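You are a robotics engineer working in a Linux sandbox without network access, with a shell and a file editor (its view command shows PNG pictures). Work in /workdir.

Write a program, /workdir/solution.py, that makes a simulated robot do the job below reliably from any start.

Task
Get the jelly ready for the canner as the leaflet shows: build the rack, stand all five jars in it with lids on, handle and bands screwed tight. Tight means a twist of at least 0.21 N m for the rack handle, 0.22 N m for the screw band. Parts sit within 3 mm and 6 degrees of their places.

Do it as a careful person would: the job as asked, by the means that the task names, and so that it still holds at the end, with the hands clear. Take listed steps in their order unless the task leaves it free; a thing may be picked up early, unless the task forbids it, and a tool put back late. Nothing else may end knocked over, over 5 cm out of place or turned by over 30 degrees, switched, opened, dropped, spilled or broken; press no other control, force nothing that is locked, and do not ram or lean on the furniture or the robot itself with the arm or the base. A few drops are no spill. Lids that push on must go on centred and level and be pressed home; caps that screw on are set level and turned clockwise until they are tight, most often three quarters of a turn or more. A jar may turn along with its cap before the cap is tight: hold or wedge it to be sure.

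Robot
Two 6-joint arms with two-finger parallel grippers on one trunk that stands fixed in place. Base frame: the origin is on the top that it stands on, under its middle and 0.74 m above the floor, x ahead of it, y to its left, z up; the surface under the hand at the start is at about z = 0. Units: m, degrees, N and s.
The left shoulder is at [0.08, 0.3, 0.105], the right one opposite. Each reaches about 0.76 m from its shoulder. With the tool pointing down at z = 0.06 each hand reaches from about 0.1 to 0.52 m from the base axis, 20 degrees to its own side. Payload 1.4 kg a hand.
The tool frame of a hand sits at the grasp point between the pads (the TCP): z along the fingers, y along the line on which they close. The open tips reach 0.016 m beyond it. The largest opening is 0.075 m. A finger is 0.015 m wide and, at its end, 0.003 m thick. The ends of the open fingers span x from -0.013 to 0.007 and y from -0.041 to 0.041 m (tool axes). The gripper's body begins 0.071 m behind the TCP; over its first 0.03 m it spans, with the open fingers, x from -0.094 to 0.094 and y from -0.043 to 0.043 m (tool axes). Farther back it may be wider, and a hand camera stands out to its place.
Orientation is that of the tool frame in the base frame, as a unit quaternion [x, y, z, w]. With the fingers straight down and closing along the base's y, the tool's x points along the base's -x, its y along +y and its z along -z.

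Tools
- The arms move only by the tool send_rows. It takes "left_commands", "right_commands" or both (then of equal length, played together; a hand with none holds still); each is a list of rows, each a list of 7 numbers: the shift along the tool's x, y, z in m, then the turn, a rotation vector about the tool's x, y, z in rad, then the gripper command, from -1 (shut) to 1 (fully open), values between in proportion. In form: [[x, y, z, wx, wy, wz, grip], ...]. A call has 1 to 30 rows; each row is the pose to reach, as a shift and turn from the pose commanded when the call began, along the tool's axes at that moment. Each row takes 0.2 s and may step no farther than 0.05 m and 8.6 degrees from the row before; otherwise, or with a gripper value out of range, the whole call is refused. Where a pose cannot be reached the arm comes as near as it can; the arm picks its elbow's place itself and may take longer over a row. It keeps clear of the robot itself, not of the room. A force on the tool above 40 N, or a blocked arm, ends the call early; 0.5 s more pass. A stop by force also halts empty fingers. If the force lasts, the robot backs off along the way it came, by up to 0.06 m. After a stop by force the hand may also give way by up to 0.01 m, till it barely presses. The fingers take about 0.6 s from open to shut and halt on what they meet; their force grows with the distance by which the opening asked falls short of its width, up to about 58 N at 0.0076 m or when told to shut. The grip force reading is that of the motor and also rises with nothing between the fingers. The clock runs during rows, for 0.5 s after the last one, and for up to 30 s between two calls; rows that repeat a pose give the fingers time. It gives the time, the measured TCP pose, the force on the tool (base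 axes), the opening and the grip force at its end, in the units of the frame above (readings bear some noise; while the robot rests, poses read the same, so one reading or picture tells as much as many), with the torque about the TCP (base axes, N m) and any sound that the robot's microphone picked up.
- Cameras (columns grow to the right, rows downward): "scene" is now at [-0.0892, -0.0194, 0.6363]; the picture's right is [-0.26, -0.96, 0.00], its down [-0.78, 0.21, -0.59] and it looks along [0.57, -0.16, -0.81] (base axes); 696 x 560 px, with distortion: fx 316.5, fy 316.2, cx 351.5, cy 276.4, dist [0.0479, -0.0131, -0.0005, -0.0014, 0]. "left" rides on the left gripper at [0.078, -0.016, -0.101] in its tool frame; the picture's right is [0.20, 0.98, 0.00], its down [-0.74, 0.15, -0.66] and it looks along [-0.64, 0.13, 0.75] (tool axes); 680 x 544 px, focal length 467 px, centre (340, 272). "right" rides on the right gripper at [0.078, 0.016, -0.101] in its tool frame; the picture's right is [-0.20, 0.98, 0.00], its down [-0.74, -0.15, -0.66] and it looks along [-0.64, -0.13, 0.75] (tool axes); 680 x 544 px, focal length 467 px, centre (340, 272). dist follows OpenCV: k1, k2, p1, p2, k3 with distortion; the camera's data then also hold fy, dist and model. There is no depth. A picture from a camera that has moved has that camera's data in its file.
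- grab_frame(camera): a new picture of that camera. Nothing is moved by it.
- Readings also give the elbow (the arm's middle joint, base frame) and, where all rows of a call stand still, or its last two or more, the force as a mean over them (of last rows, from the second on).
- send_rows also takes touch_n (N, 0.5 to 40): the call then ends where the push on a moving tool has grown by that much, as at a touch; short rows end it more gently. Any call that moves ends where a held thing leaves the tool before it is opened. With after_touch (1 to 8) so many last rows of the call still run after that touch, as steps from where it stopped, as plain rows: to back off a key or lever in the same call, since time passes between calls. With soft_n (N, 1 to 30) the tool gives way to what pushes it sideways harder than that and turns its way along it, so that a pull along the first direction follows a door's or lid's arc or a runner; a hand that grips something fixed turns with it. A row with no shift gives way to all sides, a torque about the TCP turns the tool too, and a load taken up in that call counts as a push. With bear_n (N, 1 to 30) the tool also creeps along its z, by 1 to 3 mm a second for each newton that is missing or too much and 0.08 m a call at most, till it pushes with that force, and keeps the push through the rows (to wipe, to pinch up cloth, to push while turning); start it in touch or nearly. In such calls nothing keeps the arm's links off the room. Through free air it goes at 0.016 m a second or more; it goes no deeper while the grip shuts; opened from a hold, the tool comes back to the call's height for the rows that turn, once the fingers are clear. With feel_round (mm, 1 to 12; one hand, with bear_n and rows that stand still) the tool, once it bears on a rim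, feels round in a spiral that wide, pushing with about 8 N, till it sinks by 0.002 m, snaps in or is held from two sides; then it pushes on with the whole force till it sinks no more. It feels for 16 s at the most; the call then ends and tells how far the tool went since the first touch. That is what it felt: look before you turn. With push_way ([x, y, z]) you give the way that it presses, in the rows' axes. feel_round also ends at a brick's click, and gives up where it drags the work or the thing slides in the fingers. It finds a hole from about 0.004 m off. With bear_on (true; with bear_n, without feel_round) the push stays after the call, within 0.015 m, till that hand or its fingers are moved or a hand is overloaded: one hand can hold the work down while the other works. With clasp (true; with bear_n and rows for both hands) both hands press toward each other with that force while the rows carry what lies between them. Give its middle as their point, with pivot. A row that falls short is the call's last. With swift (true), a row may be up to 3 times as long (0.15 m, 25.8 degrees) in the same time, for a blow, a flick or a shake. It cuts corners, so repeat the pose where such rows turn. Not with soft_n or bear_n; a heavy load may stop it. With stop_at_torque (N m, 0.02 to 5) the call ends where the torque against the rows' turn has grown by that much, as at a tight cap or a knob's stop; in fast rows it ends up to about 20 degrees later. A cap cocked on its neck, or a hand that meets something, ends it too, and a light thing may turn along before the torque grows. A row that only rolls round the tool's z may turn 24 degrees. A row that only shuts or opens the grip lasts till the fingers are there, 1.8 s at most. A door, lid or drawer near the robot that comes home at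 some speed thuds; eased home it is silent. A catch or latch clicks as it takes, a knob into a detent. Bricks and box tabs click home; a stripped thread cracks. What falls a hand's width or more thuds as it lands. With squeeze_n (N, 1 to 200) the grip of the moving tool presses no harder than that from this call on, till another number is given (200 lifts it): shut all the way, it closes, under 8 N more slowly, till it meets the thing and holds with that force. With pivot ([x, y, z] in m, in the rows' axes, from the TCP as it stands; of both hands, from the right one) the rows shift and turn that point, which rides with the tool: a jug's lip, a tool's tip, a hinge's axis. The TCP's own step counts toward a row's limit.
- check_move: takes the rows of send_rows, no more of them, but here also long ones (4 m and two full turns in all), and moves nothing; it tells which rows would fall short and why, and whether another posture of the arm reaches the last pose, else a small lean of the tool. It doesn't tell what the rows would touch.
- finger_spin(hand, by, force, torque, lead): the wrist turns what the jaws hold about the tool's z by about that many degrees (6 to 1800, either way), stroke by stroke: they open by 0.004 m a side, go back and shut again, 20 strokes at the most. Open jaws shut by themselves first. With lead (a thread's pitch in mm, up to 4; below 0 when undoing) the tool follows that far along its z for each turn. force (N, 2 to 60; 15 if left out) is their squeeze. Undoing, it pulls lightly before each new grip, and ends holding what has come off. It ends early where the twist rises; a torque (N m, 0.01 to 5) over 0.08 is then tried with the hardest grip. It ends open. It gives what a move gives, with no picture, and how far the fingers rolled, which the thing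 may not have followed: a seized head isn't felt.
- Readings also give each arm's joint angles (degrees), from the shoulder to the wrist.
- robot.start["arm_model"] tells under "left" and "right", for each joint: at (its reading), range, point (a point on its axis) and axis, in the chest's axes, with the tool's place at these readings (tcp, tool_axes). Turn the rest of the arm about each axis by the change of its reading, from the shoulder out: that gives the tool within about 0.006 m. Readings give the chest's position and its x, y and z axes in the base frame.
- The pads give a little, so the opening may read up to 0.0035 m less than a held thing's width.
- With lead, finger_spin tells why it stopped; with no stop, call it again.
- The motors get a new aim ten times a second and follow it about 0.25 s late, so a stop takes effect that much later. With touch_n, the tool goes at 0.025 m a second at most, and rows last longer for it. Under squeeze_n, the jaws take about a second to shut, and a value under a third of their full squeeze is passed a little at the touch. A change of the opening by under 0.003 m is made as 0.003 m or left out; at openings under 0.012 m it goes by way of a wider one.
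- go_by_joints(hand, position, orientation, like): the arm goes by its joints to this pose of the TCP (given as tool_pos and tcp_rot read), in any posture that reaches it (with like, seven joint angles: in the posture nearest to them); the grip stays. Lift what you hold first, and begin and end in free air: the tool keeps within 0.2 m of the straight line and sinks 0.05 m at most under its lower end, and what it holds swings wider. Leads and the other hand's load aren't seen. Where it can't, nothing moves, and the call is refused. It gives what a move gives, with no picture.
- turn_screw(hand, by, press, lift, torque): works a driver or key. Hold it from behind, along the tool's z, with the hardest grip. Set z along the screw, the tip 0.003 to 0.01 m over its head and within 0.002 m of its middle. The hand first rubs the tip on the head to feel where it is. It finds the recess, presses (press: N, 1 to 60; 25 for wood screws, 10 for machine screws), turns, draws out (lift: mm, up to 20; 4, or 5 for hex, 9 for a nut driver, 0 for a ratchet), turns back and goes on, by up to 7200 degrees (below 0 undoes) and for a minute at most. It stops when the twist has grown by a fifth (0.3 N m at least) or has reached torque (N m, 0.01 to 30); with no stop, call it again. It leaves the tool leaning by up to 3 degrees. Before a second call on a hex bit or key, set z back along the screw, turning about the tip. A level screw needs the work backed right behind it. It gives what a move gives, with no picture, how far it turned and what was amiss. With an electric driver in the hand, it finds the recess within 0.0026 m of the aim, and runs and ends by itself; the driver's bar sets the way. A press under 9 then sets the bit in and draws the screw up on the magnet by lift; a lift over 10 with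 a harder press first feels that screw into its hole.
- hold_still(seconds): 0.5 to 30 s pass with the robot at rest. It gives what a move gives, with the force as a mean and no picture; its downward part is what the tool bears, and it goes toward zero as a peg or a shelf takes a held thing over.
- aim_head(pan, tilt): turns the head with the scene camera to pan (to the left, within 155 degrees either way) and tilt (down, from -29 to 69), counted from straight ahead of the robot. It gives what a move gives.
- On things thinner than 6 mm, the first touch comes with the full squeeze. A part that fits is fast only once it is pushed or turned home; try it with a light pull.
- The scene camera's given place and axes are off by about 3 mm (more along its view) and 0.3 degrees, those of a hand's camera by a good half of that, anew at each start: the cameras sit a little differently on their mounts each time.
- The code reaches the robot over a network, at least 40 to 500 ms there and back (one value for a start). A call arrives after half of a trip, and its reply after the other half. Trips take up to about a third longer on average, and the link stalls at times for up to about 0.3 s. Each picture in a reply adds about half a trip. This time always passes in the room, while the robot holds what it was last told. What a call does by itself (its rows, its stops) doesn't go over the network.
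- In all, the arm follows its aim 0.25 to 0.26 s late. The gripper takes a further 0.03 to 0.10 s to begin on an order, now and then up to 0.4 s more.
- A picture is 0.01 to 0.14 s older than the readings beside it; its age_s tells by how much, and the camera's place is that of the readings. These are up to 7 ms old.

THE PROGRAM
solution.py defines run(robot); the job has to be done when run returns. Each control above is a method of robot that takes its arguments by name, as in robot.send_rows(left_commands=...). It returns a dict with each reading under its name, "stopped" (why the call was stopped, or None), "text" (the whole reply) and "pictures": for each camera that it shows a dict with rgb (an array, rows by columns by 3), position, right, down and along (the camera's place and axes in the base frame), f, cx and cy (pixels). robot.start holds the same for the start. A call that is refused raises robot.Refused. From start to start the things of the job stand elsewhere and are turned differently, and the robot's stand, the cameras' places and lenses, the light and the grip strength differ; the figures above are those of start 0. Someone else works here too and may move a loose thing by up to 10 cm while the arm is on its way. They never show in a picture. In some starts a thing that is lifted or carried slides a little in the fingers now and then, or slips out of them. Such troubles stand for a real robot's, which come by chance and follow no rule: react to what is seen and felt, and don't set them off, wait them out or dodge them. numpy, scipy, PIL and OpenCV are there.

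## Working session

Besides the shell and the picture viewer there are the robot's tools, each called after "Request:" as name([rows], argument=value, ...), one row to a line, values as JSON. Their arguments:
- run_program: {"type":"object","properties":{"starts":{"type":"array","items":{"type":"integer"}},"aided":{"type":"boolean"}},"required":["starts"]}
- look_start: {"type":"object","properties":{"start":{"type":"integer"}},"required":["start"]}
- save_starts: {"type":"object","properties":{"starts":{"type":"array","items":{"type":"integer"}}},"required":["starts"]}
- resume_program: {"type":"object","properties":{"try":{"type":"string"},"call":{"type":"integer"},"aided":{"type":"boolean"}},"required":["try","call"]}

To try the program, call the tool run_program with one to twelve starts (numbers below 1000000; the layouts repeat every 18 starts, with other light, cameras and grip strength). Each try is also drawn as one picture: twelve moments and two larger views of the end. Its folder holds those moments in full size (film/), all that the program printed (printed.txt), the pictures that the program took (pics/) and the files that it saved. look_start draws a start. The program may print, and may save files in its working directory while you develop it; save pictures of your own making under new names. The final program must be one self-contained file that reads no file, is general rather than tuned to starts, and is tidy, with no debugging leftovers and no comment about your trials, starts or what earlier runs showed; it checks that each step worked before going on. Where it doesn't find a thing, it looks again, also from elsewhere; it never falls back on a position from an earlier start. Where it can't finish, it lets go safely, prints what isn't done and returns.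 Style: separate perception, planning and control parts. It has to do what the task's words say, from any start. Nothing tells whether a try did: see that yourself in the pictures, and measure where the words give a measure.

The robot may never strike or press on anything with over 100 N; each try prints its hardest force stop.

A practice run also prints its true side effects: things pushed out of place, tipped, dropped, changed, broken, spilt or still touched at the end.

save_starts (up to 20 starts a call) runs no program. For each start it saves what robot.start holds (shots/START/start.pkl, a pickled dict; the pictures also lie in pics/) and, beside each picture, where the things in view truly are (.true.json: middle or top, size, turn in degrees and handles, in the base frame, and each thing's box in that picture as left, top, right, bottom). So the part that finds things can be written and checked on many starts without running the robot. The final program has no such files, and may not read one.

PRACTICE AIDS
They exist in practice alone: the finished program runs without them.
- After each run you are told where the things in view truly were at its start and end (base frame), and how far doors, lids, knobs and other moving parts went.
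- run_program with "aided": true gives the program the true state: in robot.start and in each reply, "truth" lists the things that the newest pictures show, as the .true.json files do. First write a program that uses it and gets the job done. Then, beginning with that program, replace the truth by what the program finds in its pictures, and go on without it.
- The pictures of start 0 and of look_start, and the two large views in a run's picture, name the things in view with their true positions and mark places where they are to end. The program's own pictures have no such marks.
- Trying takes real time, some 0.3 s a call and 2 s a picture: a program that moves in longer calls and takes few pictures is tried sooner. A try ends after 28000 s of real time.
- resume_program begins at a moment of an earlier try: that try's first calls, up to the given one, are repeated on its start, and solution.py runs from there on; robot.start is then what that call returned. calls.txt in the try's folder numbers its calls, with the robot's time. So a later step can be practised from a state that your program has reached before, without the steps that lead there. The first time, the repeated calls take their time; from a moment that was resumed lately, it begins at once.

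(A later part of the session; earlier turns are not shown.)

```bash
cd /workdir/dev; cat src/22_fit.py src/23_parts.py src/30_room.py src/40_arm.py
```

```text
# ---------------------------------------------------------------------------
# Perception: fitting a part's outline to a picture
# ---------------------------------------------------------------------------

EDGE_LEVEL = 0.12    # change of tone over two pixels that counts as half an edge


def ring(count):
    """Outward directions and tangents round a level circle."""
    angles = (np.arange(count) + 0.5) * 2 * np.pi / count
    out = np.c_[np.cos(angles), np.sin(angles), np.zeros(count)]
    return out, np.cross(UP, out)


def along_line(a, b, count):
    a, b = np.asarray(a, float), np.asarray(b, float)
    return a + (np.arange(count)[:, None] + 0.5) / count * (b - a), np.tile(unit(b - a), (count, 1))


class Turned:
    """A part that is round about its z, with its origin in its foot. Sizes are (radius, height) in mm."""

    def __init__(self, solid, rims, walls=()):
        self.rims = np.reshape(rims, (-1, 2)) / 1000
        self.walls = np.reshape(walls, (-1, 2, 2)) / 1000
        self.middle = np.mean(solid, 0) * (0, 0.001) @ [[0, 0, 0], UP]
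        section = np.zeros((520, 160), np.uint8)
        both_halves = [(20 + 4 * (r if r > 0 else -5), 20 + 4 * z) for r, z in solid]
        cv2.fillPoly(section, [np.round(both_halves).astype(np.int32)], 1)
        self.section = cv2.erode(section, np.ones((3, 3), np.uint8))

    def blocks(self, points, eye):
        """Whether the part itself stands between these points and the eye."""
        way = (eye - points) / np.linalg.norm(eye - points, axis=1, keepdims=True)
        probes = points[:, None] + way[:, None] * np.geomspace(0.0008, 0.12, 60)[:, None]
        column = np.minimum(20.5 + 4000 * np.hypot(probes[..., 0], probes[..., 1]), 159).astype(int)
        row = np.clip(20.5 + 4000 * probes[..., 2], 0, 519).astype(int)
        return self.section[row, column].any(1)

    def edges(self, eye):
        pieces = []
        for radius, height in self.rims:
            out, tangent = ring(int(14 + 1500 * radius))
            pieces.append((out * radius + height * UP, tangent))
        for (r0, z0), (r1, z1) in self.walls:
            cosine = (r0 + (r1 - r0) / (z1 - z0) * (eye[2] - z0)) / max(np.hypot(eye[0], eye[1]), 1e-6)
            for turn in (-1, 1) if abs(cosine) < 1 else ():
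                out = heading(bearing(eye) + turn * np.arccos(cosine))
                pieces.append(along_line(out * r0 + z0 * UP, out * r1 + z1 * UP, int(2 + 400 * abs(z1 - z0))))
        return pieces

    def outline(self, eye):
        """Points on the edges that show from the eye, and the edges' directions there."""
        points, tangents = map(np.vstack, zip(*self.edges(eye)))
        shown = ~self.blocks(points, eye)
        return points[shown], tangents[shown]


class Wheel(Turned):
    """A hub with wire rings round it."""

    def __init__(self, hub, ring_middles, ring_radius, wire_radius):
        super().__init__(*hub)
        self.ring_middles, self.ring_radius, self.wire_radius = ring_middles, ring_radius, wire_radius

    def edges(self, eye):
        pieces = super().edges(eye)
        out, tangent = ring(24)
        for middle in self.ring_middles:
            wire = middle + out * self.ring_radius
            across = np.cross(tangent, eye - wire)
            across *= self.wire_radius / np.linalg.norm(across, axis=1, keepdims=True)
            pieces += [(wire + across, tangent), (wire - across, tangent)]
        return pieces


def trace(view, shape, frame):
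    """The outline of a shape where the picture shows it: base-frame points, pixels and pixel normals."""
    points, tangents = shape.outline(apply(inverse(frame), view.eye))
    points, tangents = apply(frame, points), tangents @ frame[:3, :3].T
    pixels = view.project(points)
    way = view.project(points + 1e-4 * tangents) - pixels
    normals = way[:, ::-1] * (1, -1) / np.maximum(np.linalg.norm(way, axis=1, keepdims=True), 1e-9)
    shown = view.shows(pixels)
    return points[shown], pixels[shown], normals[shown]


def edge_strength(view, pixels, normals):
    """How plainly an edge runs through each pixel across its normal, from 0 to 1."""
    xx, xy, yy = np.moveaxis(sample(view.slopes(), pixels), -1, 0)
    across = np.abs(xx * normals[..., 0] ** 2 + 2 * xy * normals[..., 0] * normals[..., 1] + yy * normals[..., 1] ** 2)
    plain = np.maximum(np.sqrt(across) - np.sqrt(np.abs(xx + yy - across)), 0)
    return plain / (plain + EDGE_LEVEL)


def nearest_edges(view, pixels, normals, reach):
    """For each pixel, the distance along its normal to the likeliest edge, and that edge's strength."""
    steps = np.arange(-np.ceil(2 * reach) - 1, np.ceil(2 * reach) + 2) / 2
    line = pixels[:, None] + normals[:, None] * steps[:, None]
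    sideways = normals[:, None, ::-1] * (1.3, -1.3)
    strength = sum(edge_strength(view, line + k * sideways, normals[:, None]) for k in (-1, 0, 1)) / 3
    before, peak, after = strength[:, :-2], strength[:, 1:-1], strength[:, 2:]
    merit = np.where((peak > before) & (peak >= after), peak, 0) * np.exp(-(steps[1:-1] / reach) ** 2)
    best = np.arange(len(pixels)), merit.argmax(1)
    bend = np.minimum(before[best] - 2 * peak[best] + after[best], -1e-6)
    distance = steps[1:-1][best[1]] + np.clip(0.25 * (before[best] - after[best]) / bend, -0.25, 0.25)
    return distance, np.where(merit[best] > 0, peak[best], 0)


def best_shifts(view, pixels, normals, reach, count):
    """The shifts of an outline in the picture, within reach, that lay it on most edges."""
    steps = np.arange(-reach, reach + 1, 1.5)
    shifts = np.stack(np.meshgrid(steps, steps), -1).reshape(-1, 2)
    thin = slice(None, None, len(pixels) // 120 + 1)
    score = edge_strength(view, shifts[:, None] + pixels[thin], normals[thin]).mean(1).reshape(len(steps), -1)
    score = cv2.GaussianBlur(score.astype(np.float32), (0, 0), 0.8)
    peaks = np.flatnonzero(score == cv2.dilate(score, np.ones((5, 5), np.uint8)))
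    return shifts[peaks[np.argsort(-score.ravel()[peaks])[:count]]]


def settle_outline(view, shape, frame, guess, spread, axes, reaches):
    """Draws the outline onto the nearest edges, held near the guess by the spread of each motion."""
    to_base = np.kron(np.eye(2), axes)
    for reach in reaches:
        points, pixels, normals = trace(view, shape, frame)
        if len(points) < 12:
            break
        distance, strength = nearest_edges(view, pixels, normals, reach)
        pivot, held = apply(frame, shape.middle), apply(guess, shape.middle)
        slope = np.stack([np.sum((view.project(points + 1e-5 * a) - pixels) * normals, 1) for a in np.eye(3)], 1) * 1e5
        rates = np.c_[slope, np.cross(points - pivot, slope)] @ to_base * spread
        strayed = np.r_[pivot - held, gap(guess, frame)[3:]] @ to_base / spread
        step = np.zeros(6)
        for _ in range(5):
            weight = 0.3 * strength / (1 + ((distance - rates @ step) / (0.3 * reach)) ** 2) ** 2
            step = np.linalg.solve((rates.T * weight) @ rates + np.eye(6), (rates.T * weight) @ distance - strayed)
        step = to_base @ (step * spread)
        frame = pose(rot(step[3:]), pivot + step[:3]) @ shifted(frame, -pivot)
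    return frame


def support(view, shape, frame):
    """How well the picture bears out this pose, from 0 to 1, and how many outline points show."""
    _, pixels, normals = trace(view, shape, frame)
    if len(pixels) < 12:
        return 0.0, len(pixels)
    distance, strength = nearest_edges(view, pixels, normals, 2)
    return float(np.mean(np.minimum(strength / 0.4, 1) * np.exp(-(distance / 1.2) ** 2))), len(pixels)


def fit_outline(view, shape, guesses, spread, search, axes=np.eye(3)):
    """The pose, within `search` m of one of the guesses, that fits the picture best, and its support."""
    best = guesses[0], 0.0
    for guess in guesses:
        points, pixels, normals = trace(view, shape, guess)
        if len(points) < 12:
            continue
        middle = apply(guess, shape.middle)
        scale = view.focal / ((middle - view.eye) @ view.frame[:3, 2])
        wide = axes * np.asarray(spread[:3]) ** 2 @ axes.T
        rates = np.stack([view.project(middle + 1e-4 * a) - view.project(middle) for a in np.eye(3)], 1) * 1e4
        for shift in best_shifts(view, pixels, normals, min(search * scale, 70), 3):
            start = shifted(guess, wide @ rates.T @ np.linalg.solve(rates @ wide @ rates.T, shift))
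            frame = settle_outline(view, shape, start, guess, np.asarray(spread), axes, (5, 4, 3, 2.5, 2, 2))
            best = max(best, (frame, support(view, shape, frame)[0]), key=lambda found: found[1])
    return best



RING_PITCH = 0.0658
SPACER = Turned([(4.35, 0), (10, 0), (10, 26), (4.35, 26)],
                [(9.3, 26), (5.05, 26), (10, 0.75), (5.05, 0)], [[(10, 1), (10, 25)]])
DIVIDER = Wheel(([(4.6, 0), (13, 0), (13, 14), (4.6, 14)], [(12.3, 14), (4.6, 14)], [[(13, 3), (13, 13)]]),
                [RING_PITCH * heading(0.4 * np.pi * k) + 0.0019 * UP for k in range(5)], 0.02945, 0.0016)
HANDLE = Turned([(0, 0), (8.15, 0), (8.15, 10), (4.95, 14), (4.95, 86.3), (11, 86.3), (15.8, 90.4), (15.8, 107.6),
                 (11, 111.7), (0, 111.7)],
                [(8.15, 0), (15.8, 90.4), (15.8, 107.6), (11, 111.7)],
                [[(8.15, 0), (8.15, 10)], [(4.95, 14), (4.95, 86.3)], [(15.8, 90.4), (15.8, 107.6)]])
JAR = Turned([(0, 3.4), (23.2, 3.4), (23.2, 40.6), (17.45, 47.7), (17.45, 53.6), (0, 53.6)],
             [(17.45, 53.6), (23.2, 3.4), (20.8, 61), (17.6, 61), (23.2, 40.6), (26, 2.2)],
             [[(23.2, 3.4), (23.2, 40.6)], [(26, 1), (26, 40.6)], [(23.2, 40.6), (17.45, 47.7)]])
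LID = Turned([(0, 0), (22, 0), (22, 1.3), (0, 1.3)], [(22, 1.3), (22, 0), (8, 1.3)])
BAND = Turned([(22.5, 0), (25, 0), (24.3, 14), (17.5, 14), (17.5, 13), (22.5, 13)],
              [(24.3, 14), (17.5, 14), (25, 0)], [[(24.3, 2), (24.3, 13)]])

# ---------------------------------------------------------------------------
# Planning: free space and routes through it
# ---------------------------------------------------------------------------

def box_points(low, high, step=0.009):
    """Points on the faces of a box."""
    ticks = [np.linspace(a, b, int(abs(b - a) / step) + 2) for a, b in zip(low, high)]
    points = np.stack(np.meshgrid(*ticks), -1).reshape(-1, 3)
    return points[np.any((points == low) | (points == high), axis=1)]


def tube_points(a, b, radius, step=0.02):
    """Points on the wall of a tube from a to b."""
    middles, ways = along_line(a, b, int(np.linalg.norm(np.subtract(b, a)) / step) + 2)
    across = np.linalg.svd(ways[:1])[2][1:]
    return (middles[:, None] + radius * ring(10)[0][:, :2] @ across).reshape(-1, 3)


@cache
def hand_points(side, width):
    """Points on the hand's skin, in tool axes."""
    pieces = [box_points(PALM.min(0), PALM.max(0), 0.012),
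              apply(camera_mount(side), box_points((-0.0115, -0.0115, -0.023), (0.0115, 0.0115, 0))),
              tube_points((0.08, 0, -0.11), (-0.02, 0, -0.114), 0.007, 0.012),
              tube_points((-0.044, 0, -0.086), (-0.044, 0, -0.2), 0.031), tube_points((-0.08, 0, -0.086), (-0.08, 0, -0.11), 0.018)]
    for z in np.linspace(0.0155, -0.066, 16):
        low, high, thick = (np.interp(-z, -FINGER_LEVELS[:, 0], FINGER_LEVELS[:, k]) for k in (1, 2, 3))
        for y in (width / 2, width / 2 + thick):
            line = np.linspace((low, y, z), (high, y, z), int((high - low) / 0.008) + 2)
            pieces += [line, line * (1, -1, 1)]
    return np.vstack(pieces)


FOREARM = np.vstack([tube_points((0.06, 0, 0.425), (0.28, 0, 0.429), 0.04),
                     tube_points((0.02, -0.05, 0.369), (0.02, 0.05, 0.369), 0.05)])
WRIST = np.vstack([tube_points((0.24, 0, 0.355), (0.37, 0, 0.355), 0.034),
                   tube_points((0.265, -0.045, 0.429), (0.265, 0.045, 0.429), 0.036)])


class Heights:
    """The height of whatever stands on each spot of the table, each thing grown by a margin."""

    CELL = 0.002
    CORNER = np.array([-0.6, -1.1])

    def __init__(self, columns, margin):
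        """A column is its ground outline, a radius round that, and its height."""
        self.top = np.full((1100, 800), 0.4 * margin, np.float32)
        for outline, radius, height in sorted(columns, key=lambda column: column[2]):
            cells = np.round((np.reshape(outline, (-1, 3))[:, :2] - self.CORNER) / self.CELL * 8).astype(np.int32)
            wide, top = (radius + margin) / self.CELL, height + (margin if height > 0.012 else 0.4 * margin)
            if len(cells) == 1:
                cv2.circle(self.top, tuple(cells[0]), round(8 * wide), top, -1, shift=3)
            else:
                cv2.fillConvexPoly(self.top, cells, top, shift=3)
                cv2.polylines(self.top, [cells], True, top, round(2 * wide), shift=3)

    def under(self, points):
        cells = ((points[..., :2] - self.CORNER) / self.CELL + 0.5).astype(int)
        return self.top[np.clip(cells[..., 1], 0, 1099), np.clip(cells[..., 0], 0, 799)]

    def clear(self, points):
        return bool(np.all(points[:, 2] > self.under(points)))


class Mover:
    """An arm with a certain opening and cargo, for asking where it may be."""

    def __init__(self, model, width, cargo=None):
        self.model, self.side = model, model.side
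        self.points = hand_points(self.side, round(width, 3))
        if cargo is not None:
            self.points = np.vstack([self.points, cargo])

    def fits(self, tool, heights, margin=0.03):
        """The joints for this pose if it is in reach and touches nothing, else None."""
        q = self.model.joints(tool, margin)
        if q is None or not heights.clear(apply(tool, self.points)):
            return None
        links = link_frames(self.side, q)
        return q if heights.clear(np.vstack([apply(links[2], FOREARM), apply(links[3], WRIST)])) else None

    def polar(self, tool):
        """A pose as its bearing from the arm's base and the same pose swung to bearing zero."""
        swing = bearing(tool[:3, 3] - BASES[self.side])
        return swing, pose(rot((0, 0, -swing))) @ shifted(tool, -BASES[self.side])

    def unfold(self, swing, tool):
        return pose(rot((0, 0, swing)), BASES[self.side]) @ tool

    def sweep(self, a, b, heights):
        """Joints along the arc from one pose to another, or None if something is in the way."""
        (swing_a, flat_a), (swing_b, flat_b) = self.polar(a), self.polar(b)
        parts = np.linspace(0, 1, int(travel(a, b) / 0.012) + 2)
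        path = [None] * len(parts)
        for k in sorted(range(len(parts)), key=lambda k: -(k & -k)):
            tool = self.unfold(swing_a + (swing_b - swing_a) * parts[k], blend(flat_a, flat_b, parts[k]))
            path[k] = self.fits(tool, heights, 0.01)
            if path[k] is None:
                return None
        return path if np.abs(np.diff(path, axis=0)).max() < 0.3 else None

    def waypoints(self, start, goal, heights, level):
        """Poses to pass through: over either end, drawn in or raised. Unless level, also tipped up."""
        (swing_a, flat_a), (swing_b, flat_b) = self.polar(start), self.polar(goal)
        turns = [flat_a[:3, :3], flat_b[:3, :3]]
        if level:
            turns.append(rot((0, 0, -bearing(flat_a[:3, 1]) + np.pi / 2)) @ turns[0])
        else:
            turns += [tool_pose(0, 0, lean)[:3, :3] for lean in (0.1, 0.5)]
        poses = [shifted(end, rise * UP) for end in (start, goal) for rise in (0.015, 0.03, 0.06, 0.09)]
        for swing, radius in ((swing_a, flat_a[0, 3]), (swing_b, flat_b[0, 3])):
            poses += [self.unfold(swing, pose(turn, (r, 0, z))) for turn in turns
                      for r in (radius, radius - 0.04, 0.18, 0.25, 0.32, 0.4) for z in (0.11, 0.14, 0.17, 0.21, 0.25)]
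        return [tool for tool in poses if self.fits(tool, heights) is not None]

    def route(self, start, goal, heights, level=False):
        """The shortest free way by a few waypoints, as a list of legs of joints, or None."""
        if (direct := self.sweep(start, goal, heights)) is not None:
            return [direct]
        nodes = [start, goal] + self.waypoints(start, goal, heights, level)
        marks = np.array([apply(node, REACH_MARKS) for node in nodes])
        lengths = np.linalg.norm(marks[:, None] - marks, axis=3).max(2) + 0.04
        legs, queue = {0: []}, [(lengths[0, k] + lengths[k, 1], lengths[0, k], 0, k) for k in range(2, len(nodes))]
        heapq.heapify(queue)
        for _ in range(2500):
            if not queue:
                break
            _, length, a, b = heapq.heappop(queue)
            if b in legs or (leg := self.sweep(nodes[a], nodes[b], heights)) is None:
                continue
            legs[b] = legs[a] + [leg]
            if b == 1:
                return legs[b]
            for k in set(range(len(nodes))) - set(legs):
                heapq.heappush(queue, (length + lengths[b, k] + lengths[k, 1], length + lengths[b, k], b, k))
        return None


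REACH_MARKS = np.array([(0, 0, 0.02), (0.1, 0, -0.1), (-0.1, 0.05, -0.06), (-0.1, -0.05, -0.06)])


def travel(a, b):
    """How far the hand's outermost corners move from one pose to another."""
    return np.linalg.norm(apply(a, REACH_MARKS) - apply(b, REACH_MARKS), axis=1).max()


# ---------------------------------------------------------------------------
# Control: one arm
# ---------------------------------------------------------------------------

FRICTION = np.radians([0.3, 0.75, 0.5, 0.45, 0.52, 0.48])    # how far a moving joint trails its aim
FLEX = np.radians([0, 0.03, 0.02, 0.45, 0.4, 0])              # bend beyond the motor, per N m
BACKLASH = np.radians([0.18, 0.06, 0.04, 0.03, 0.1, 0.04])
STIFFNESS = np.array([80, 80, 80, 40, 10, 10.0])             # N m a radian


class ArmModel:
    """What lies between an arm's readings and where its hand and camera truly are."""

    SPREAD = np.r_[np.full(6, 0.04), np.full(3, 0.0004), np.full(3, 0.003), (0.6, 1.5, 0.3, 0.6)]

    def __init__(self, side, mount, values=None):
        self.side = side
        self.values = np.zeros(len(self.SPREAD)) if values is None else values
        self.offset = self.values[:6]
        self.mount = mount @ nudge(self.values[6:12])
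        self.flex = FLEX * (1 + np.r_[0, self.values[12:16], 0])

    def true_joints(self, read, ways, torques=None):
        torques = gravity_torques(read) if torques is None else torques
        return read + self.offset + self.flex * torques - BACKLASH * ways

    def read_joints(self, true, ways=0):
        read = true - self.offset
        return read - self.flex * gravity_torques(read) + BACKLASH * ways

    def joints(self, tool, margin=0.02):
        """Joints for a true tool pose if the arm can get there, else None."""
        q = solve_joints(self.side, tool)
        if q is None:
            return None
        read = q - self.offset
        return q if np.all((read > JOINT_LOW + margin) & (read < JOINT_HIGH - margin)) else None


class Arm:
    """Moves one arm in true coordinates, leading each soft joint by what it trails."""

    def __init__(self, robot, side):
        self.robot, self.side = robot, side
        self.model = ArmModel(side, camera_mount(side))
        self.grip = 1.0
        self.load = 0.0
        self.ways = np.zeros(6)
        self.bias = np.zeros(6)
        self.friction = FRICTION.copy()
        self.read = None
        self.take_reading(robot.start)
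        self.aim = self.read.copy()

    def take_reading(self, reply):
        side = self.side
        angles = np.array(reply[side + '_joint angles'], float)[[0, 1, 3, 4, 5, 6]] - (0, 0, 90, 90, 90, 0)
        q = np.radians(angles) * ((-1, 1, 1, 1, -1, -1) if side == 'left' else 1)
        told = pose(Rotation.from_quat(reply[side + '_tcp_rot']).as_matrix(), reply[side + '_tool_pos'])
        weights = np.array([10, 10, 10, 1, 1, 1.0])
        system = np.vstack([jacobian(side, q) * weights[:, None], np.eye(6)])
        self.read = q + np.linalg.lstsq(system, np.r_[gap(forward(side, q), told) * weights, np.zeros(6)],
                                        rcond=None)[0]
        self.width = reply[side + '_gripper_width']
        self.force = np.array(reply.get(side + '_mean force', reply[side + '_wrist_force']))
        self.torque = np.array(reply[side + '_torque'])
        self.stopped = reply.get('stopped')

    @property
    def q(self):
        return self.model.true_joints(self.read, self.ways)

    @property
    def tool(self):
        return forward(self.side, self.q)

    def send(self, aims, **options):
        """Plays a list of joint aims. Returns False if the robot ended it early."""
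        tools = [forward(self.side, self.aim)]
        for aim in aims:
            start, end = tools[-1], forward(self.side, np.clip(aim, JOINT_LOW, JOINT_HIGH))
            step = gap(start, end)
            parts = int(max(np.linalg.norm(step[:3]) / 0.049, np.linalg.norm(step[3:]) / 0.147)) + 1
            tools += [blend(start, end, (k + 1) / parts) for k in range(parts)]
        for first in range(0, len(tools) - 1, 30):
            origin = inverse(tools[first])
            steps = [origin @ tool for tool in tools[first + 1:first + 31]]
            rows = [[*map(float, s[:3, 3]), *map(float, rotvec(s[:3, :3])), self.grip] for s in steps]
            self.take_reading(self.robot.send_rows(**{self.side + '_commands': rows}, **options))
            if self.stopped:
                self.reset_aim()
                return False
        self.aim = np.clip(aims[-1], JOINT_LOW, JOINT_HIGH)
        return True

    def reset_aim(self):
        """Makes the present pose the commanded one, which a stopped call leaves unknown."""
        stopped, self.aim = self.stopped, np.clip(self.read + self.bias, JOINT_LOW, JOINT_HIGH)
        tool = forward(self.side, self.aim)
        self.take_reading(self.robot.go_by_joints(
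            hand=self.side, position=[*map(float, tool[:3, 3])],
            orientation=[*map(float, Rotation.from_matrix(tool[:3, :3]).as_quat())]))
        self.stopped = stopped

    def follow(self, path, push=None, **options):
        """Runs through true joint positions, one a row, pressing with the force `push`."""
        last, ways, aims = self.q, self.ways.copy(), []
        travel = np.zeros(6)
        for q in path:
            moving = np.abs(q - last) > 0.002
            travel = np.where(moving & (np.sign(q - last) != ways), 0, travel) + np.abs(q - last) * moving
            ways = np.where(moving, np.sign(q - last), ways)
            last = np.where(moving, q, last)
            aims.append(self.model.read_joints(q, ways) + self.sag(q, push) + self.friction * ways * (travel > 0))
        done = self.send(aims, **options)
        self.ways = ways
        if done and push is None:
            surplus = (self.aim - self.read - self.sag(last) - self.friction * ways) * (travel > 0.03)
            self.bias += 0.25 * np.clip(surplus, -0.006, 0.006)
            self.friction += 0.1 * np.clip(surplus, -0.006, 0.006) * ways
        return done

    def sag(self, q, push=None):
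        """How far the aim has to lie beyond q to bear the load and to press."""
        force = self.load * UP + (0 if push is None else push)
        return self.bias + jacobian(self.side, q)[:3].T @ force / STIFFNESS

    def move(self, tool, straight=True, step=0.03, **options):
        """Goes to a true tool pose, along a line or by the joints, easing into it."""
        start, q0, q1 = self.tool, self.q, solve_joints(self.side, tool)
        way = gap(start, tool)
        rows = int(1.4 * max(np.linalg.norm(way[:3]) / step, np.linalg.norm(way[3:]) / 0.14)) + 2
        parts = np.sin(np.linspace(0, np.pi / 2, rows + 1)[1:] * 0.9) / np.sin(0.45 * np.pi)
        path = [solve_joints(self.side, blend(start, tool, t)) if straight else None for t in parts]
        return self.follow([q0 + (q1 - q0) * t if q is None else q for q, t in zip(path, parts)], **options)

    def set_grip(self, width, **options):
        self.grip = float(np.clip(2 * width / FULL_OPENING - 1, -1, 1))
        return self.send([self.aim], **options)

    def look(self):
        picture = self.robot.grab_frame(camera=self.side)['pictures'][self.side]
        view = View(picture, self.tool @ self.model.mount)
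        hide_hand(view, self.tool, self.width)
        return view
```

```bash
cd /workdir/dev; cat spy.py common.py tb.py t9_.py
```

```text
# ---- development only ----
import pickle, time
class Spy:
    def __init__(s, robot):
        s._r = robot; s.start = robot.start; s.Refused = robot.Refused; s.log = []; s.tag = None; s.npic = 0; s.extra = None; s.truth = robot.start.get('truth'); s.ncall = 0
    def __getattr__(s, name):
        f = getattr(s._r, name)
        def g(**kw):
            r = f(**kw); s.ncall += 1; s.last = r
            e = {k: v for k, v in r.items() if k != 'pictures'}
            if r.get('truth') is not None: s.truth = r['truth']
            if r.get('pictures'):
                s.npic += 1; e['npic'] = s.npic
                e['pic'] = {c: {k: v for k, v in p.items() if k != 'rgb'} for c, p in r['pictures'].items()}
            e.update(name=name, kw=kw, tag=s.tag, ncall=s.ncall)
            if s.extra: e.update(s.extra())
            s.log.append(e)
            return r
        return g
    def note(s, **kw):
        s.log[-1].setdefault('notes', []).append(kw)
    def save(s):
        pickle.dump(s.log, open('log.pkl', 'wb'))
import base64
np.set_printoptions(precision=1, suppress=True, linewidth=200)
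def truth_of(R, name):
    return [t for t in R.truth if name in t['name']]
def foot(t): return np.array([t['centre'][0], t['centre'][1], t['foot_top_z'][0]])
def tr(R, name, near=None):
    ts = truth_of(R, name)
    if near is not None: ts = sorted(ts, key=lambda t: np.linalg.norm(np.array(t['centre'][:2]) - near[:2]))[:1]
    return ' '.join('[%s %s z%s y%d t%d]' % (name, [round(1e3*x) for x in t['centre'][:2]], [round(1e3*x) for x in t['foot_top_z']], t['yaw'], t['tilt']) for t in ts)
def mm(F): return (np.r_[F[:3, 3] * 1e3]).round(1), 'tilt', np.degrees(F[:2, 2]).round(1)
def raise_arms(arms):
    for s in SIDES:
        a = arms[s]; a.move(forward(s, np.radians([0, 10, -15, -15, 0, 0])), straight=False)
def swing(a, deg):
    a.move(forward(a.side, np.radians([deg, 10, -15, -15, 0, 0])), straight=False, step=.045)
def calib_poses(side, mid):
    b = bearing(mid - BASES[side]); D = np.linalg.norm((mid - BASES[side])[:2])
    out = []
    for turn, back, z, lean in ((0, .14, .17, 10), (-55, .08, .16, 12), (-30, .04, .15, 25), (0, .18, .21, 25), (30, .04, .15, 25), (55, .08, .16, 12), (0, .08, .14, 5)):
        yaw = b + np.radians(turn) * min(1, .3 / D) ** 1.5
        for extra in np.arange(0, .3, .01):
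            p = mid * (1, 1, 0) - heading(yaw) * (back + extra) + z * UP
            T = pose(rot(np.radians(lean + extra * 40) * heading(b - np.pi / 2))) @ tool_pose((0, 0, 0), yaw); T[:3, 3] = p
            if ArmModel(side, camera_mount(side)).joints(T, .05) is not None: out.append(T); break
    return out
def do_calibration(R, arms, mid, order=SIDES):
    S = []; mounts = {s: camera_mount(s) for s in SIDES}
    for s in order:
        a = arms[s]; other = arms[SIDES[s == 'left']]; P = []
        swing(other, 40 if other.side == 'left' else -40)
        for T in calib_poses(s, mid):
            R.tag = 'cal'; a.move(T, straight=False); v = a.look(); r = sight_plate(v, mid); P.append(R.last['pictures'][s])
            if r: S.append(dict(side=s, read=solve_joints(s, v.told @ inverse(camera_mount(s))), ways=a.ways.copy(), plate=r[0], n=r[1]))
        swing(a, np.degrees(a.q[0])); mounts[s] = find_mount(s, P)
    t = time.time(); models, plate, err = calibrate(S, mounts)
    for s in SIDES: arms[s].model = models[s]
    R.note(S=S, plate=plate, values={s: models[s].values for s in SIDES})
    print('cal', [x['n'] for x in S], (err * 1e3).round(1), (plate[:2, 3]*1e3).round(1), round(time.time() - t, 1))
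    return plate
def checkpoint(R, arms, name, **kw):
    st = {s: {k: (v if k != 'model' else dict(v.__dict__)) for k, v in a.__dict__.items() if k != 'robot'} for s, a in arms.items()}
    pickle.dump((st, kw, R.ncall), open(f'cp_{name}.pkl', 'wb')); print('CP', name, R.ncall)
def begin(robot):
    R = Spy(robot); arms = {s: Arm(R, s) for s in SIDES} if not STATE else {s: Arm.__new__(Arm) for s in SIDES}; kw = {}
    if STATE:
        st, kw, R.ncall = pickle.loads(base64.b64decode(STATE))
        for s, a in arms.items():
            a.__dict__.update(st[s]); a.robot = R; m = ArmModel.__new__(ArmModel); m.__dict__.update(st[s]['model']); a.model = m
    R.extra = lambda: dict(state={s: dict(tool=a.tool, cam=a.tool @ a.model.mount, aim=a.aim.copy(), read=a.read.copy(), width=a.width) for s, a in arms.items()})
    return R, arms, kw
def locate(a, shape, guess, search=.008, yaw=1e-4, tilt=.02):
    v = a.look()
    return fit_outline(v, shape, [guess], np.array([.005, .005, .003, tilt, tilt, yaw]), search)
def in_hand(a, shape, held, yaw=1e-4, v=None):
    v = v or a.look(); T = a.tool
    F, s = fit_outline(v, shape, [T @ held], np.array([.003, .001, .003, .03, .06, max(yaw, 1e-3)]), .005, T[:3, :3])
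    return inverse(T) @ F, s
def grasp_pose(F, h, yaw, lean, depth=.008):
    T = tool_pose(F[:3, 3] + h * UP, yaw, lean); return shifted(T, -depth * T[:3, 2])
def settle(a, T):
    q = solve_joints(a.side, T); base = a.model.read_joints(q, 0) + a.sag(q)
    a.send([base + a.friction * 1.8 * (1 - k / 12) * (1 if k % 4 < 2 else -1) for k in range(13)]); a.ways[:] = 0
def pick(R, a, shape, F, h, width, yaw, lean=0, squeeze=20, hover=.04, fyaw=1e-4, depth=.008):
    T = grasp_pose(F, h, yaw, lean, depth)
    a.grip = min(1, 2 * (width + .02) / FULL_OPENING - 1)
    top = shifted(T, (hover + .03) * UP)
    a.move(top if a.model.joints(top) is not None else shifted(T, hover * UP), straight=False)
    for k in range(2):
        a.move(shifted(T, hover * UP / (1 + k * .5))); F, s = locate(a, shape, F, yaw=fyaw); print(' seen', *mm(F), round(s, 2))
        T = grasp_pose(F, h, yaw, lean, depth)
    a.move(T, step=.01); print(' at', gap(T, a.tool)[:3] * 1e3)
    held = inverse(a.tool) @ F
    a.set_grip(0, squeeze_n=squeeze); print(' grip', a.width, R.last[a.side + '_grasp_force'], a.stopped, gap(T, a.tool)[:3] * 1e3)
    a.move(shifted(T, hover * UP), step=.015)
    h2, s = in_hand(a, shape, held, fyaw); print(' held', gap(held, h2)[:3] * 1e3, np.degrees(gap(held, h2)[3:]), round(s, 2), a.stopped)
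    return h2
def over(held, place, yaw):
    """tool pose that stands the held part upright at place, camera looking along yaw"""
    look = -held[:3, :3].T[:, 0]
    return pose(rot((0, 0, yaw - bearing(look))), place) @ inverse(held)
def onto_stud(R, a, shape, held, plate, z, yaw, name, fyaw=1e-4, force=6):
    P = plate[:3, 3] * (1, 1, 0); seen = plate; tip = P + .053 * UP
    a.move(over(held, P + .075 * UP, yaw)); a.move(over(held, P + .059 * UP, yaw), step=.01)
    for k in range(2):
        v = a.look(); r = sight_plate(v, P); h2, s = in_hand(a, shape, held, fyaw, v)
        if r: seen = v.frame @ r[0]; P = seen[:3, 3] - .006 * UP; tip = apply(seen, (0, 0, .047))
        held = h2; F = a.tool @ held
        print(' over', r and r[1], 'plate', *mm(seen), 'part-tip', (F[:3, 3] - tip) * 1e3, np.degrees(F[:2, 2]), round(s, 2), tr(R, name), tr(R, 'plate'))
        P = tip - .053 * UP
        if k == 0: settle(a, over(held, P + .057 * UP, yaw))
    T = over(held, P + z * UP, yaw); start = over(held, P + .057 * UP, yaw)
    n = int((.057 - z) / .003) + 1
    for part in np.array_split(np.linspace(0, 1, n + 1)[1:], max(1, n // 4)):
        ok = a.follow([solve_joints(a.side, blend(start, T, t)) for t in part])
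        print('  down', (a.tool @ held)[:3, 3] * 1e3 - P * 1e3, 'want %.1f' % (1e3 * (.057 + (z - .057) * part[-1])), a.force, a.stopped)
    q = solve_joints(a.side, T); a.follow([q, q], push=-force * UP)
    print('  press', (a.tool @ held)[:3, 3] * 1e3 - P * 1e3, a.force, a.stopped, R.last.get('text')[-200:])
    a.look(); print('  ', tr(R, name))
    return held, P
def release(R, a, width, name, up=.06):
    a.follow([a.q], push=np.zeros(3)); a.set_grip(width + .012); a.move(shifted(a.tool, up * UP), step=.015); a.look(); print(' released', tr(R, name), tr(R, 'plate'))
def about(T, centre, angle, dz=0):
    return pose(rot((0, 0, angle)), centre + dz * UP) @ shifted(T, -centre)
def stroke(R, a, T, centre, angle, push, per=30, **opt):
    n = int(round(abs(np.degrees(angle)) / 7.5)); angs = np.linspace(0, angle, n + 1)[1:]
    for part in np.array_split(angs, max(1, int(round(abs(np.degrees(angle)) / per)))):
        ok = a.follow([solve_joints(a.side, about(T, centre, t)) for t in part], push=None if push is None else -push * UP, **opt)
        if push is not None: print('   turn %.0f' % np.degrees(part[-1]), 'got %.1f' % np.degrees(wrap(bearing(a.tool[:3, 1]) - bearing(T[:3, 1]))), gap(about(T, centre, part[-1]), a.tool)[:3] * 1e3, 'F', a.force, 'Tz %.2f' % a.torque[2], a.stopped, R.last.get('sound'))
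        if not ok: return False
    return True
def columns(R, P, things, jars=()):
    cols = [(BASES[s], .055, .25) for s in SIDES] + [(np.zeros(3), .055, .05), (np.zeros(3), .035, .7), (P, .016, .158), (P, .104, .006)]
    cols += [(np.array([(.55 + d, y, 0) for y in (-.35, .1)]), .005, d * 2 + .02) for d in np.arange(0, .16, .01)]
    return cols + [(p, r, h) for p, r, h in things]
def drive(a, legs):
    for leg in legs:
        leg = np.array(leg); n = int(1.4 * len(leg) * .012 / .035) + 2
        parts = np.sin(np.linspace(0, np.pi / 2, n + 1)[1:] * .9) / np.sin(.45 * np.pi) * (len(leg) - 1)
        if not a.follow([np.array([np.interp(t, np.arange(len(leg)), c) for c in leg.T]) for t in parts]): print('STOP', a.stopped); return False
    return True
def goto(a, T, cols, width, cargo=None):
    m = Mover(a.model, width, cargo)
    for margin in (.012, .006, .002):
        H = Heights(cols, margin)
        if m.fits(a.tool, H, 0) is None or m.fits(T, H, 0) is None: continue
        legs = m.route(a.tool, T, H, cargo is not None)
        if legs: return drive(a, legs)
    raise RuntimeError('no route %s %s' % (m.fits(a.tool, H, 0), m.fits(T, H, 0)))
def stances(a, F, h, depth, width, lean, cols, offsets):
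    m = Mover(a.model, width); H = Heights(cols, .003); b = bearing(F[:3, 3] - BASES[a.side]); out = []
    for d in sorted(range(-120, 121, 10), key=abs):
        T = grasp_pose(F, h, b + np.radians(d), lean, depth)
        if all(m.fits(shifted(T, up * UP - back * T[:3, 2]), H) is not None for up, back in offsets): out.append(d)
    return out
def cargo_of(held, r, h): return apply(held, tube_points((0, 0, -.002), (0, 0, h), r, .008))
def pick2(R, a, shape, F, h, width, yaw, lean, cols, squeeze, depth, opening=.016, tilt=.02):
    T = grasp_pose(F, h, yaw, lean, depth); a.grip = min(1, 2 * (width + opening) / FULL_OPENING - 1)
    goto(a, shifted(T, -.06 * T[:3, 2]), cols, width + opening)
    for back in (.06, .03):
        if back < .06: a.move(shifted(T, -back * T[:3, 2]))
        for tries in range(4):
            v = a.look(); sp = np.array([.005, .005, .003, tilt, tilt, 1e-4]); F2, s = fit_outline(v, shape, [F], sp, .008)
            if s < .45: F2, s = fit_outline(v, shape, [shifted(F, (x, y, 0)) for x in (-.03, 0, .03) for y in (-.03, 0, .03)], sp * (3, 3, .5, 1, 1, 1), .015)
            moved = np.linalg.norm(gap(F, F2)[:3]); F = F2; print(' seen', *mm(F), round(s, 2)); T = grasp_pose(F, h, yaw, lean, depth)
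            if moved < .004: break
            a.move(shifted(T, -back * T[:3, 2]))
    a.move(T, step=.01); print(' at', gap(T, a.tool)[:3] * 1e3)
    held = inverse(a.tool) @ F
    a.set_grip(0, squeeze_n=squeeze); print(' grip', a.width, R.last[a.side + '_grasp_force'], a.stopped, gap(T, a.tool)[:3] * 1e3)
    a.move(shifted(T, .02 * UP - .01 * T[:3, 2]), step=.015)
    h2, s = in_hand(a, shape, held); print(' held', gap(held, h2)[:3] * 1e3, np.degrees(gap(held, h2)[3:]), round(s, 2), a.stopped)
    return h2
def lower(R, a, held, place, yaw, start, force, name):
    S = over(held, place + start * UP, yaw); T = over(held, place, yaw); n = int(start / .003) + 2
    for part in np.array_split(np.linspace(0, 1, n + 1)[1:], max(1, n // 5)):
        a.follow([solve_joints(a.side, blend(S, T, t)) for t in part]); print('  down', ((a.tool @ held)[:3, 3] - place) * 1e3, a.force, a.stopped)
    q = solve_joints(a.side, T); a.follow([q, q], push=-force * UP); print('  press', ((a.tool @ held)[:3, 3] - place) * 1e3, a.force, a.stopped)
    a.look(); print('  ', tr(R, name, place))
def run(robot):
    R, arms, kw = begin(robot); a = arms['right']; rng = np.random.default_rng(0)
    try:
        raise_arms(arms)
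        for mode in ('wrist', 'wrist2', 'j14', 'dither'):
            res = []
            for trial in range(6):
                T = tool_pose((.3 + rng.normal() * .03, -.2 + rng.normal() * .03, .09), .4 + rng.normal() * .5, rng.random() * .5); a.move(shifted(T, .025 * UP)); a.move(T, step=.01)
                row = [gap(T, a.tool)[:3] * 1e3]; js = [0, 3] if mode == 'j14' else [3, 4]
                lead = np.zeros(6); lead[js] = a.friction[js] * .8; off = np.zeros(3)
                centre = a.read + a.bias
                for it in range(4):
                    miss = -gap(T, a.tool)[:3]
                    if mode == 'dither':
                        if it: off += .4 * miss
                        settle(a, shifted(T, off))
                    else:
                        dq = np.linalg.solve(jacobian('right', a.q)[:2][:, js], miss[:2])
                        if it == 0: end = centre + lead
                        end[js] += dq * (1 if it == 0 else .8); back = end.copy(); back[js] -= np.radians(2.2)
                        a.send([back, back, (back + end) / 2, end] if mode != 'wrist2' else [back, back, back + (end - back) * .4, back + (end - back) * .7, back + (end - back) * .9, end])
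                    row.append(gap(T, a.tool)[:3] * 1e3)
                res.append(row)
            res = np.array(res); print(mode, 'z rms', np.sqrt((res[..., 2] ** 2).mean(0))); print(np.linalg.norm(res[..., :2], axis=2).T)
        swing(a, 0)
    finally:
        R.save()
```

```bash
cd /workdir/dev; cat t8_.py; echo ------; cat t7_.py; echo -----; cat lib.py scenes.py; ls ../runs | tail -50 | tr '\n' ' '; ls ../runs/023_start2 ../runs/025_start2; cat ../runs/025_start2/printed.txt
```

```text
def curve(R, a, T, P, push, steps, name):
    for d in steps:
        ok = a.follow([solve_joints(a.side, about(T, P, np.radians(-d)))] * 3, push=-push * UP); r = R.last
        odd = [l for l in r['text'].split('\n') if not l.startswith(('left','right','chest','head','t:','taken'))]
        a.look(); print('  %d got %.1f Tz %.2f Fz %.1f dz %.1f' % (d, np.degrees(wrap(bearing(a.tool[:3, 1]) - bearing(T[:3, 1]))), a.torque[2], a.force[2], 1e3 * (a.tool[2, 3] - T[2, 3])), tr(R, name, P), tr(R, 'jelly', P)[-12:], odd)
def run(robot):
    R, arms, kw = begin(robot); P, ringp, J, things = (kw[k] for k in ('P', 'ringp', 'J', 'things')); a = arms['right']
    try:
        b = lambda p: bearing(p - BASES[a.side]); b0 = b(P)
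        L = shifted(J, .061 * UP); top = L[:3, 3]; cols = columns(R, P, things + [(P, .097, .036)]); cols2 = cols + [(J[:3, 3], .026, .068)]
        R.tag = 'band'; F = pose(place=(.198, -.343, .008)); lean = np.radians(32)
        goto(a, tool_pose((.24, -.40, .12), -.5, 0), cols2, .06); a.look(); print(tr(R, 'band'))
        F = pose(place=(.268, -.417, .008))
        o1 = stances(a, F, .008, .011, .066, lean, cols2, ((0, 0), (0, .06), (.02, .01))); print(o1)
        held = pick2(R, a, BAND, F, .008, .05, b(F[:3, 3]) + np.radians((o1+[0])[0]), lean, cols2, 30, .011)
        yaw = b(top) + np.radians(10)
        goto(a, over(held, top + .03 * UP, yaw), cols2, .05, cargo_of(held, .025, .014))
        for it in range(2):
            v = a.look(); held, s = in_hand(a, BAND, held, v=v); v.hide(apply(a.tool @ held, tube_points((0, 0, -.003), (0, 0, .017), .026)))
            L2, s2 = fit_outline(v, LID, [L], np.array([.003, .003, .002, .01, .01, 1e-4]), .004)
            if s2 > .5: L = L2
            top = L[:3, 3]
            print(' over', *mm(L2), round(s2, 2), ((a.tool @ held)[:3, 3] - top) * 1e3, np.degrees((a.tool @ held)[:2, 2]), round(s, 2), tr(R, 'band', top), tr(R, 'lid', top))
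            if it == 0: settle(a, over(held, top + .008 * UP, yaw))
        lower(R, a, held, top - .008 * UP, yaw, .016, 4, 'band'); print(tr(R, 'lid', top))
        checkpoint(R, arms, 'band', P=P, ringp=ringp, J=J, L=L, things=things, held=held)
        curve(R, a, a.tool, top, 5, (10, 20, 30, 40), 'band')
    finally:
        R.save()
------
def curve(R, a, T, P, push, steps, name):
    for d in steps:
        ok = a.follow([solve_joints(a.side, about(T, P, np.radians(-d)))] * 3, push=-push * UP); r = R.last
        odd = [l for l in r['text'].split('\n') if not l.startswith(('left','right','chest','head','t:','taken'))]
        a.look(); print('  %d got %.1f Tz %.2f Fz %.1f dz %.1f' % (d, np.degrees(wrap(bearing(a.tool[:3, 1]) - bearing(T[:3, 1]))), a.torque[2], a.force[2], 1e3 * (a.tool[2, 3] - T[2, 3])), tr(R, name, P), tr(R, 'jelly', P)[-12:], odd)
def run(robot):
    R, arms, kw = begin(robot); P, ringp, J, things = (kw[k] for k in ('P', 'ringp', 'J', 'things')); a = arms['right']
    try:
        b = lambda p: bearing(p - BASES[a.side]); b0 = b(P)
        R.tag = 'lid'; cols = columns(R, P, things + [(P, .097, .036)]); cols2 = cols + [(J[:3, 3], .026, .068)]
        F = pose(place=(.320, .078, .017)); lean = np.radians(30); top = J[:3, 3] * (1, 1, 0) + .068 * UP
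        o1 = stances(a, F, .0007, .012, .06, lean, cols2, ((0, 0), (0, .06), (.02, .01))); o2 = stances(a, pose(place=top), .0007, .012, .056, lean, cols, ((0, 0), (.03, 0))); print(o1, o2)
        held = pick2(R, a, LID, F, .0007, .044, b(F[:3, 3]) + np.radians(o1[0]), lean, cols2, 8, .011); yaw = b(top) + np.radians(-10)
        goto(a, over(held, top + .03 * UP, yaw), cols2, .044, cargo_of(held, .022, .002))
        for it in range(2):
            v = a.look(); held, s = in_hand(a, LID, held, v=v); v.hide(apply(a.tool @ held, ring(20)[0] * .022))
            J, s2 = fit_outline(v, JAR, [J], np.array([.003, .003, .002, .01, .01, 1e-4]), .004); top = apply(J, (0, 0, .0615))
            print(' over', *mm(J), round(s2, 2), ((a.tool @ held)[:3, 3] - top) * 1e3, np.degrees((a.tool @ held)[:2, 2]), round(s, 2), tr(R, 'lid', top), tr(R, 'jelly', top))
            if it == 0: settle(a, over(held, top + .008 * UP, yaw))
        lower(R, a, held, top, yaw, .008, 2, 'lid')
        a.follow([a.q], push=np.zeros(3)); a.set_grip(.056); a.move(shifted(a.tool, -.03 * a.tool[:3, 2]), step=.015)
        L, s = locate(a, LID, pose(place=top)); print(' lid', *mm(L), round(s, 2), tr(R, 'lid', top), tr(R, 'jelly', top))
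        checkpoint(R, arms, 'lid', P=P, ringp=ringp, J=J, L=L, things=things)
        R.tag = 'band'; F = pose(place=(.198, -.343, .008)); lean = np.radians(32)
        goto(a, tool_pose((.27, -.33, .12), b(F[:3, 3]), 0), cols2, .06); a.look(); print(tr(R, 'band'))
        t = sorted([t for t in truth_of(R, 'band') if t['tilt'] < 3], key=lambda t: -t['centre'][0])[0]; F = pose(place=foot(t) - (.002, 0, 0))
        o1 = stances(a, F, .008, .011, .066, lean, cols2, ((0, 0), (0, .06), (.02, .01))); print(o1)
        held = pick2(R, a, BAND, F, .008, .05, b(F[:3, 3]) + np.radians(o1[0]), lean, cols2, 30, .011)
        yaw = b(top) + np.radians(10)
        goto(a, over(held, top + .03 * UP, yaw), cols2, .05, cargo_of(held, .025, .014))
        for it in range(2):
            v = a.look(); held, s = in_hand(a, BAND, held, v=v); v.hide(apply(a.tool @ held, tube_points((0, 0, -.003), (0, 0, .017), .026)))
            L2, s2 = fit_outline(v, LID, [L], np.array([.003, .003, .002, .01, .01, 1e-4]), .004)
            if s2 > .5: L = L2
            top = L[:3, 3]
            print(' over', *mm(L2), round(s2, 2), ((a.tool @ held)[:3, 3] - top) * 1e3, np.degrees((a.tool @ held)[:2, 2]), round(s, 2), tr(R, 'band', top), tr(R, 'lid', top))
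            if it == 0: settle(a, over(held, top + .008 * UP, yaw))
        lower(R, a, held, top - .008 * UP, yaw, .016, 4, 'band'); print(tr(R, 'lid', top))
        checkpoint(R, arms, 'band', P=P, ringp=ringp, J=J, L=L, things=things, held=held)
        curve(R, a, a.tool, top, 5, (10, 20, 30, 40), 'band')
    finally:
        R.save()
-----
import sys, glob, os, pickle, cv2, numpy as np
np.set_printoptions(precision=3,suppress=True,linewidth=190)
exec(''.join(open(f).read() for f in sorted(glob.glob('/workdir/dev/src/*.py'))))
def load(run):
    run=sorted(glob.glob(f'/workdir/runs/{run}*'))[0]
    log=pickle.load(open(run+'/log.pkl','rb'))
    fs=sorted([f for f in glob.glob(f'{run}/pics/*.png') if not os.path.basename(f).startswith('000_')],key=lambda f:int(os.path.basename(f).split('_')[0]))
    pics=[e for e in log if 'pic' in e]
    fs=fs[len(fs)-len(pics):]
    for e,f in zip(pics,fs):
        e['cam']=list(e['pic'])[0]; e['p']=e['pic'][e['cam']]; e['file']=f
    return log,[None]+pics
def picture(e): return dict(e['p'],rgb=cv2.imread(e['file'])[:,:,::-1].copy())
def view_of(e):
    v=View(picture(e),e['state'][e['cam']]['cam'] if e['cam']!='scene' and 'state' in e else None)
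    return v
def grid(ims,cols,out):
    ims=list(ims)
    while len(ims)%cols: ims.append(np.zeros_like(ims[0]))
    cv2.imwrite(f'/workdir/tmp/{out}.png',np.vstack([np.hstack(ims[i:i+cols]) for i in range(0,len(ims),cols)])[:,:,::-1])
def scene_views(st):
    run=('007' if st<9 else '008')+f'_start{st}'
    run=f'/workdir/runs/{run}'
    log=pickle.load(open(run+'/log.pkl','rb')); P=[e for e in log if 'pic' in e]
    fs=sorted([f for f in glob.glob(f'{run}/pics/*.png') if not os.path.basename(f).startswith('000_')],key=lambda f:int(os.path.basename(f).split('_')[0]))
    out={}
    for e,f in zip(P,fs):
        v=View(dict(e['pic']['scene'],rgb=cv2.imread(f)[:,:,::-1].copy())); v.e=e; out[e['tag']]=v
    return out
def ortho(v,z=.005,res=.002,x=(.72,-.05),y=(.8,-.75)):
    X,Y=np.meshgrid(np.arange(x[0],x[1],-res),np.arange(y[0],y[1],-res),indexing='ij')
    px=v.project(np.dstack([X,Y,X*0+z])); return cv2.remap(v.rgb,px.astype(np.float32),None,cv2.INTER_CUBIC)
002_start15 003_start0 004_start0 005_start0 005_start12 005_start30 006_start15 007_start0 007_start1 007_start2 007_start3 007_start4 007_start5 007_start6 007_start7 007_start8 008_start10 008_start11 008_start12 008_start13 008_start14 008_start15 008_start16 008_start17 008_start9 009_start1 009_start5 009_start8 010_start5 011_start5 012_start15 013_start2 014_start2 015_start2 016_start2 017_start2 018_start2 019_start2 020_start2 021_start2 022_start2 023_start2 024_start2 025_start2 026_start2 026_start5 027_start2 027_start4 ../runs/023_start2:
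calls.txt
cp_lid.pkl
film
film.png
log.pkl
pics
printed.txt
solution.py

../runs/025_start2:
calls.txt
cp_band.pkl
film
film.png
log.pkl
pics
printed.txt
solution.py
[band [199, 170] z[0, 25] y175 t13] [band [150, 85] z[0, 14] y-103 t0] [band [200, -343] z[8, 22] y-7 t0]
[-10, -20, 20, -30, 30, -40, 40, -50, 50, -60, 60, -70, 70, -80, 80, -90, 90]
 seen [ 261.6 -414.7    6.2] tilt [0.3 0.2] 0.86
 seen [ 260.9 -415.7    6.3] tilt [0.5 0.2] 0.89
 seen [ 261.7 -413.9    6.9] tilt [0.4 0.4] 0.88
 at [-1.6 -0.4  1.2]
 grip 0.0484 30.8 None [-0.4 -1.4  0.9]
 held [ 1.1 -1.7 -0.7] [-0.3  0.4  0. ] 0.87 None
 over [ 277.7 -148.8   67.8] tilt [-0.1 -0.1] 0.6 [ 1.7 -1.  29.2] [ 0.2 -0.3] 0.77 [band [150, 85] z[0, 14] y-103 t0] [lid [280, -150] z[66, 70] y-121 t0]
 over [ 277.2 -148.2   68. ] tilt [-0.1 -0.1] 0.76 [ 1.2 -1.7  7.3] [0.1 0.1] 0.69 [band [150, 85] z[0, 14] y-103 t0] [lid [280, -150] z[66, 70] y-121 t0]
  down [0.7 0.8 1.6] [1.1 0.  3.8] None
  press [1.2 1.1 1.2] [ 0.8 -0.4  6.7] None
   [band [150, 85] z[0, 14] y-103 t0]
[lid [280, -150] z[65, 70] y-119 t0]
CP band 218
  10 got -10.2 Tz 0.11 Fz 6.7 dz -0.4 [band [150, 85] z[0, 14] y-103 t0] 8] y-102 t0] []
  20 got -20.0 Tz 0.07 Fz 2.9 dz -0.4 [band [150, 85] z[0, 14] y-103 t0] 8] y-103 t0] []
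  30 got -29.6 Tz 0.08 Fz 2.9 dz -0.5 [band [150, 85] z[0, 14] y-103 t0] 8] y-104 t0] []
  40 got -40.1 Tz 0.05 Fz 3.0 dz -0.6 [band [150, 85] z[0, 14] y-103 t0] 8] y-104 t0] []
```

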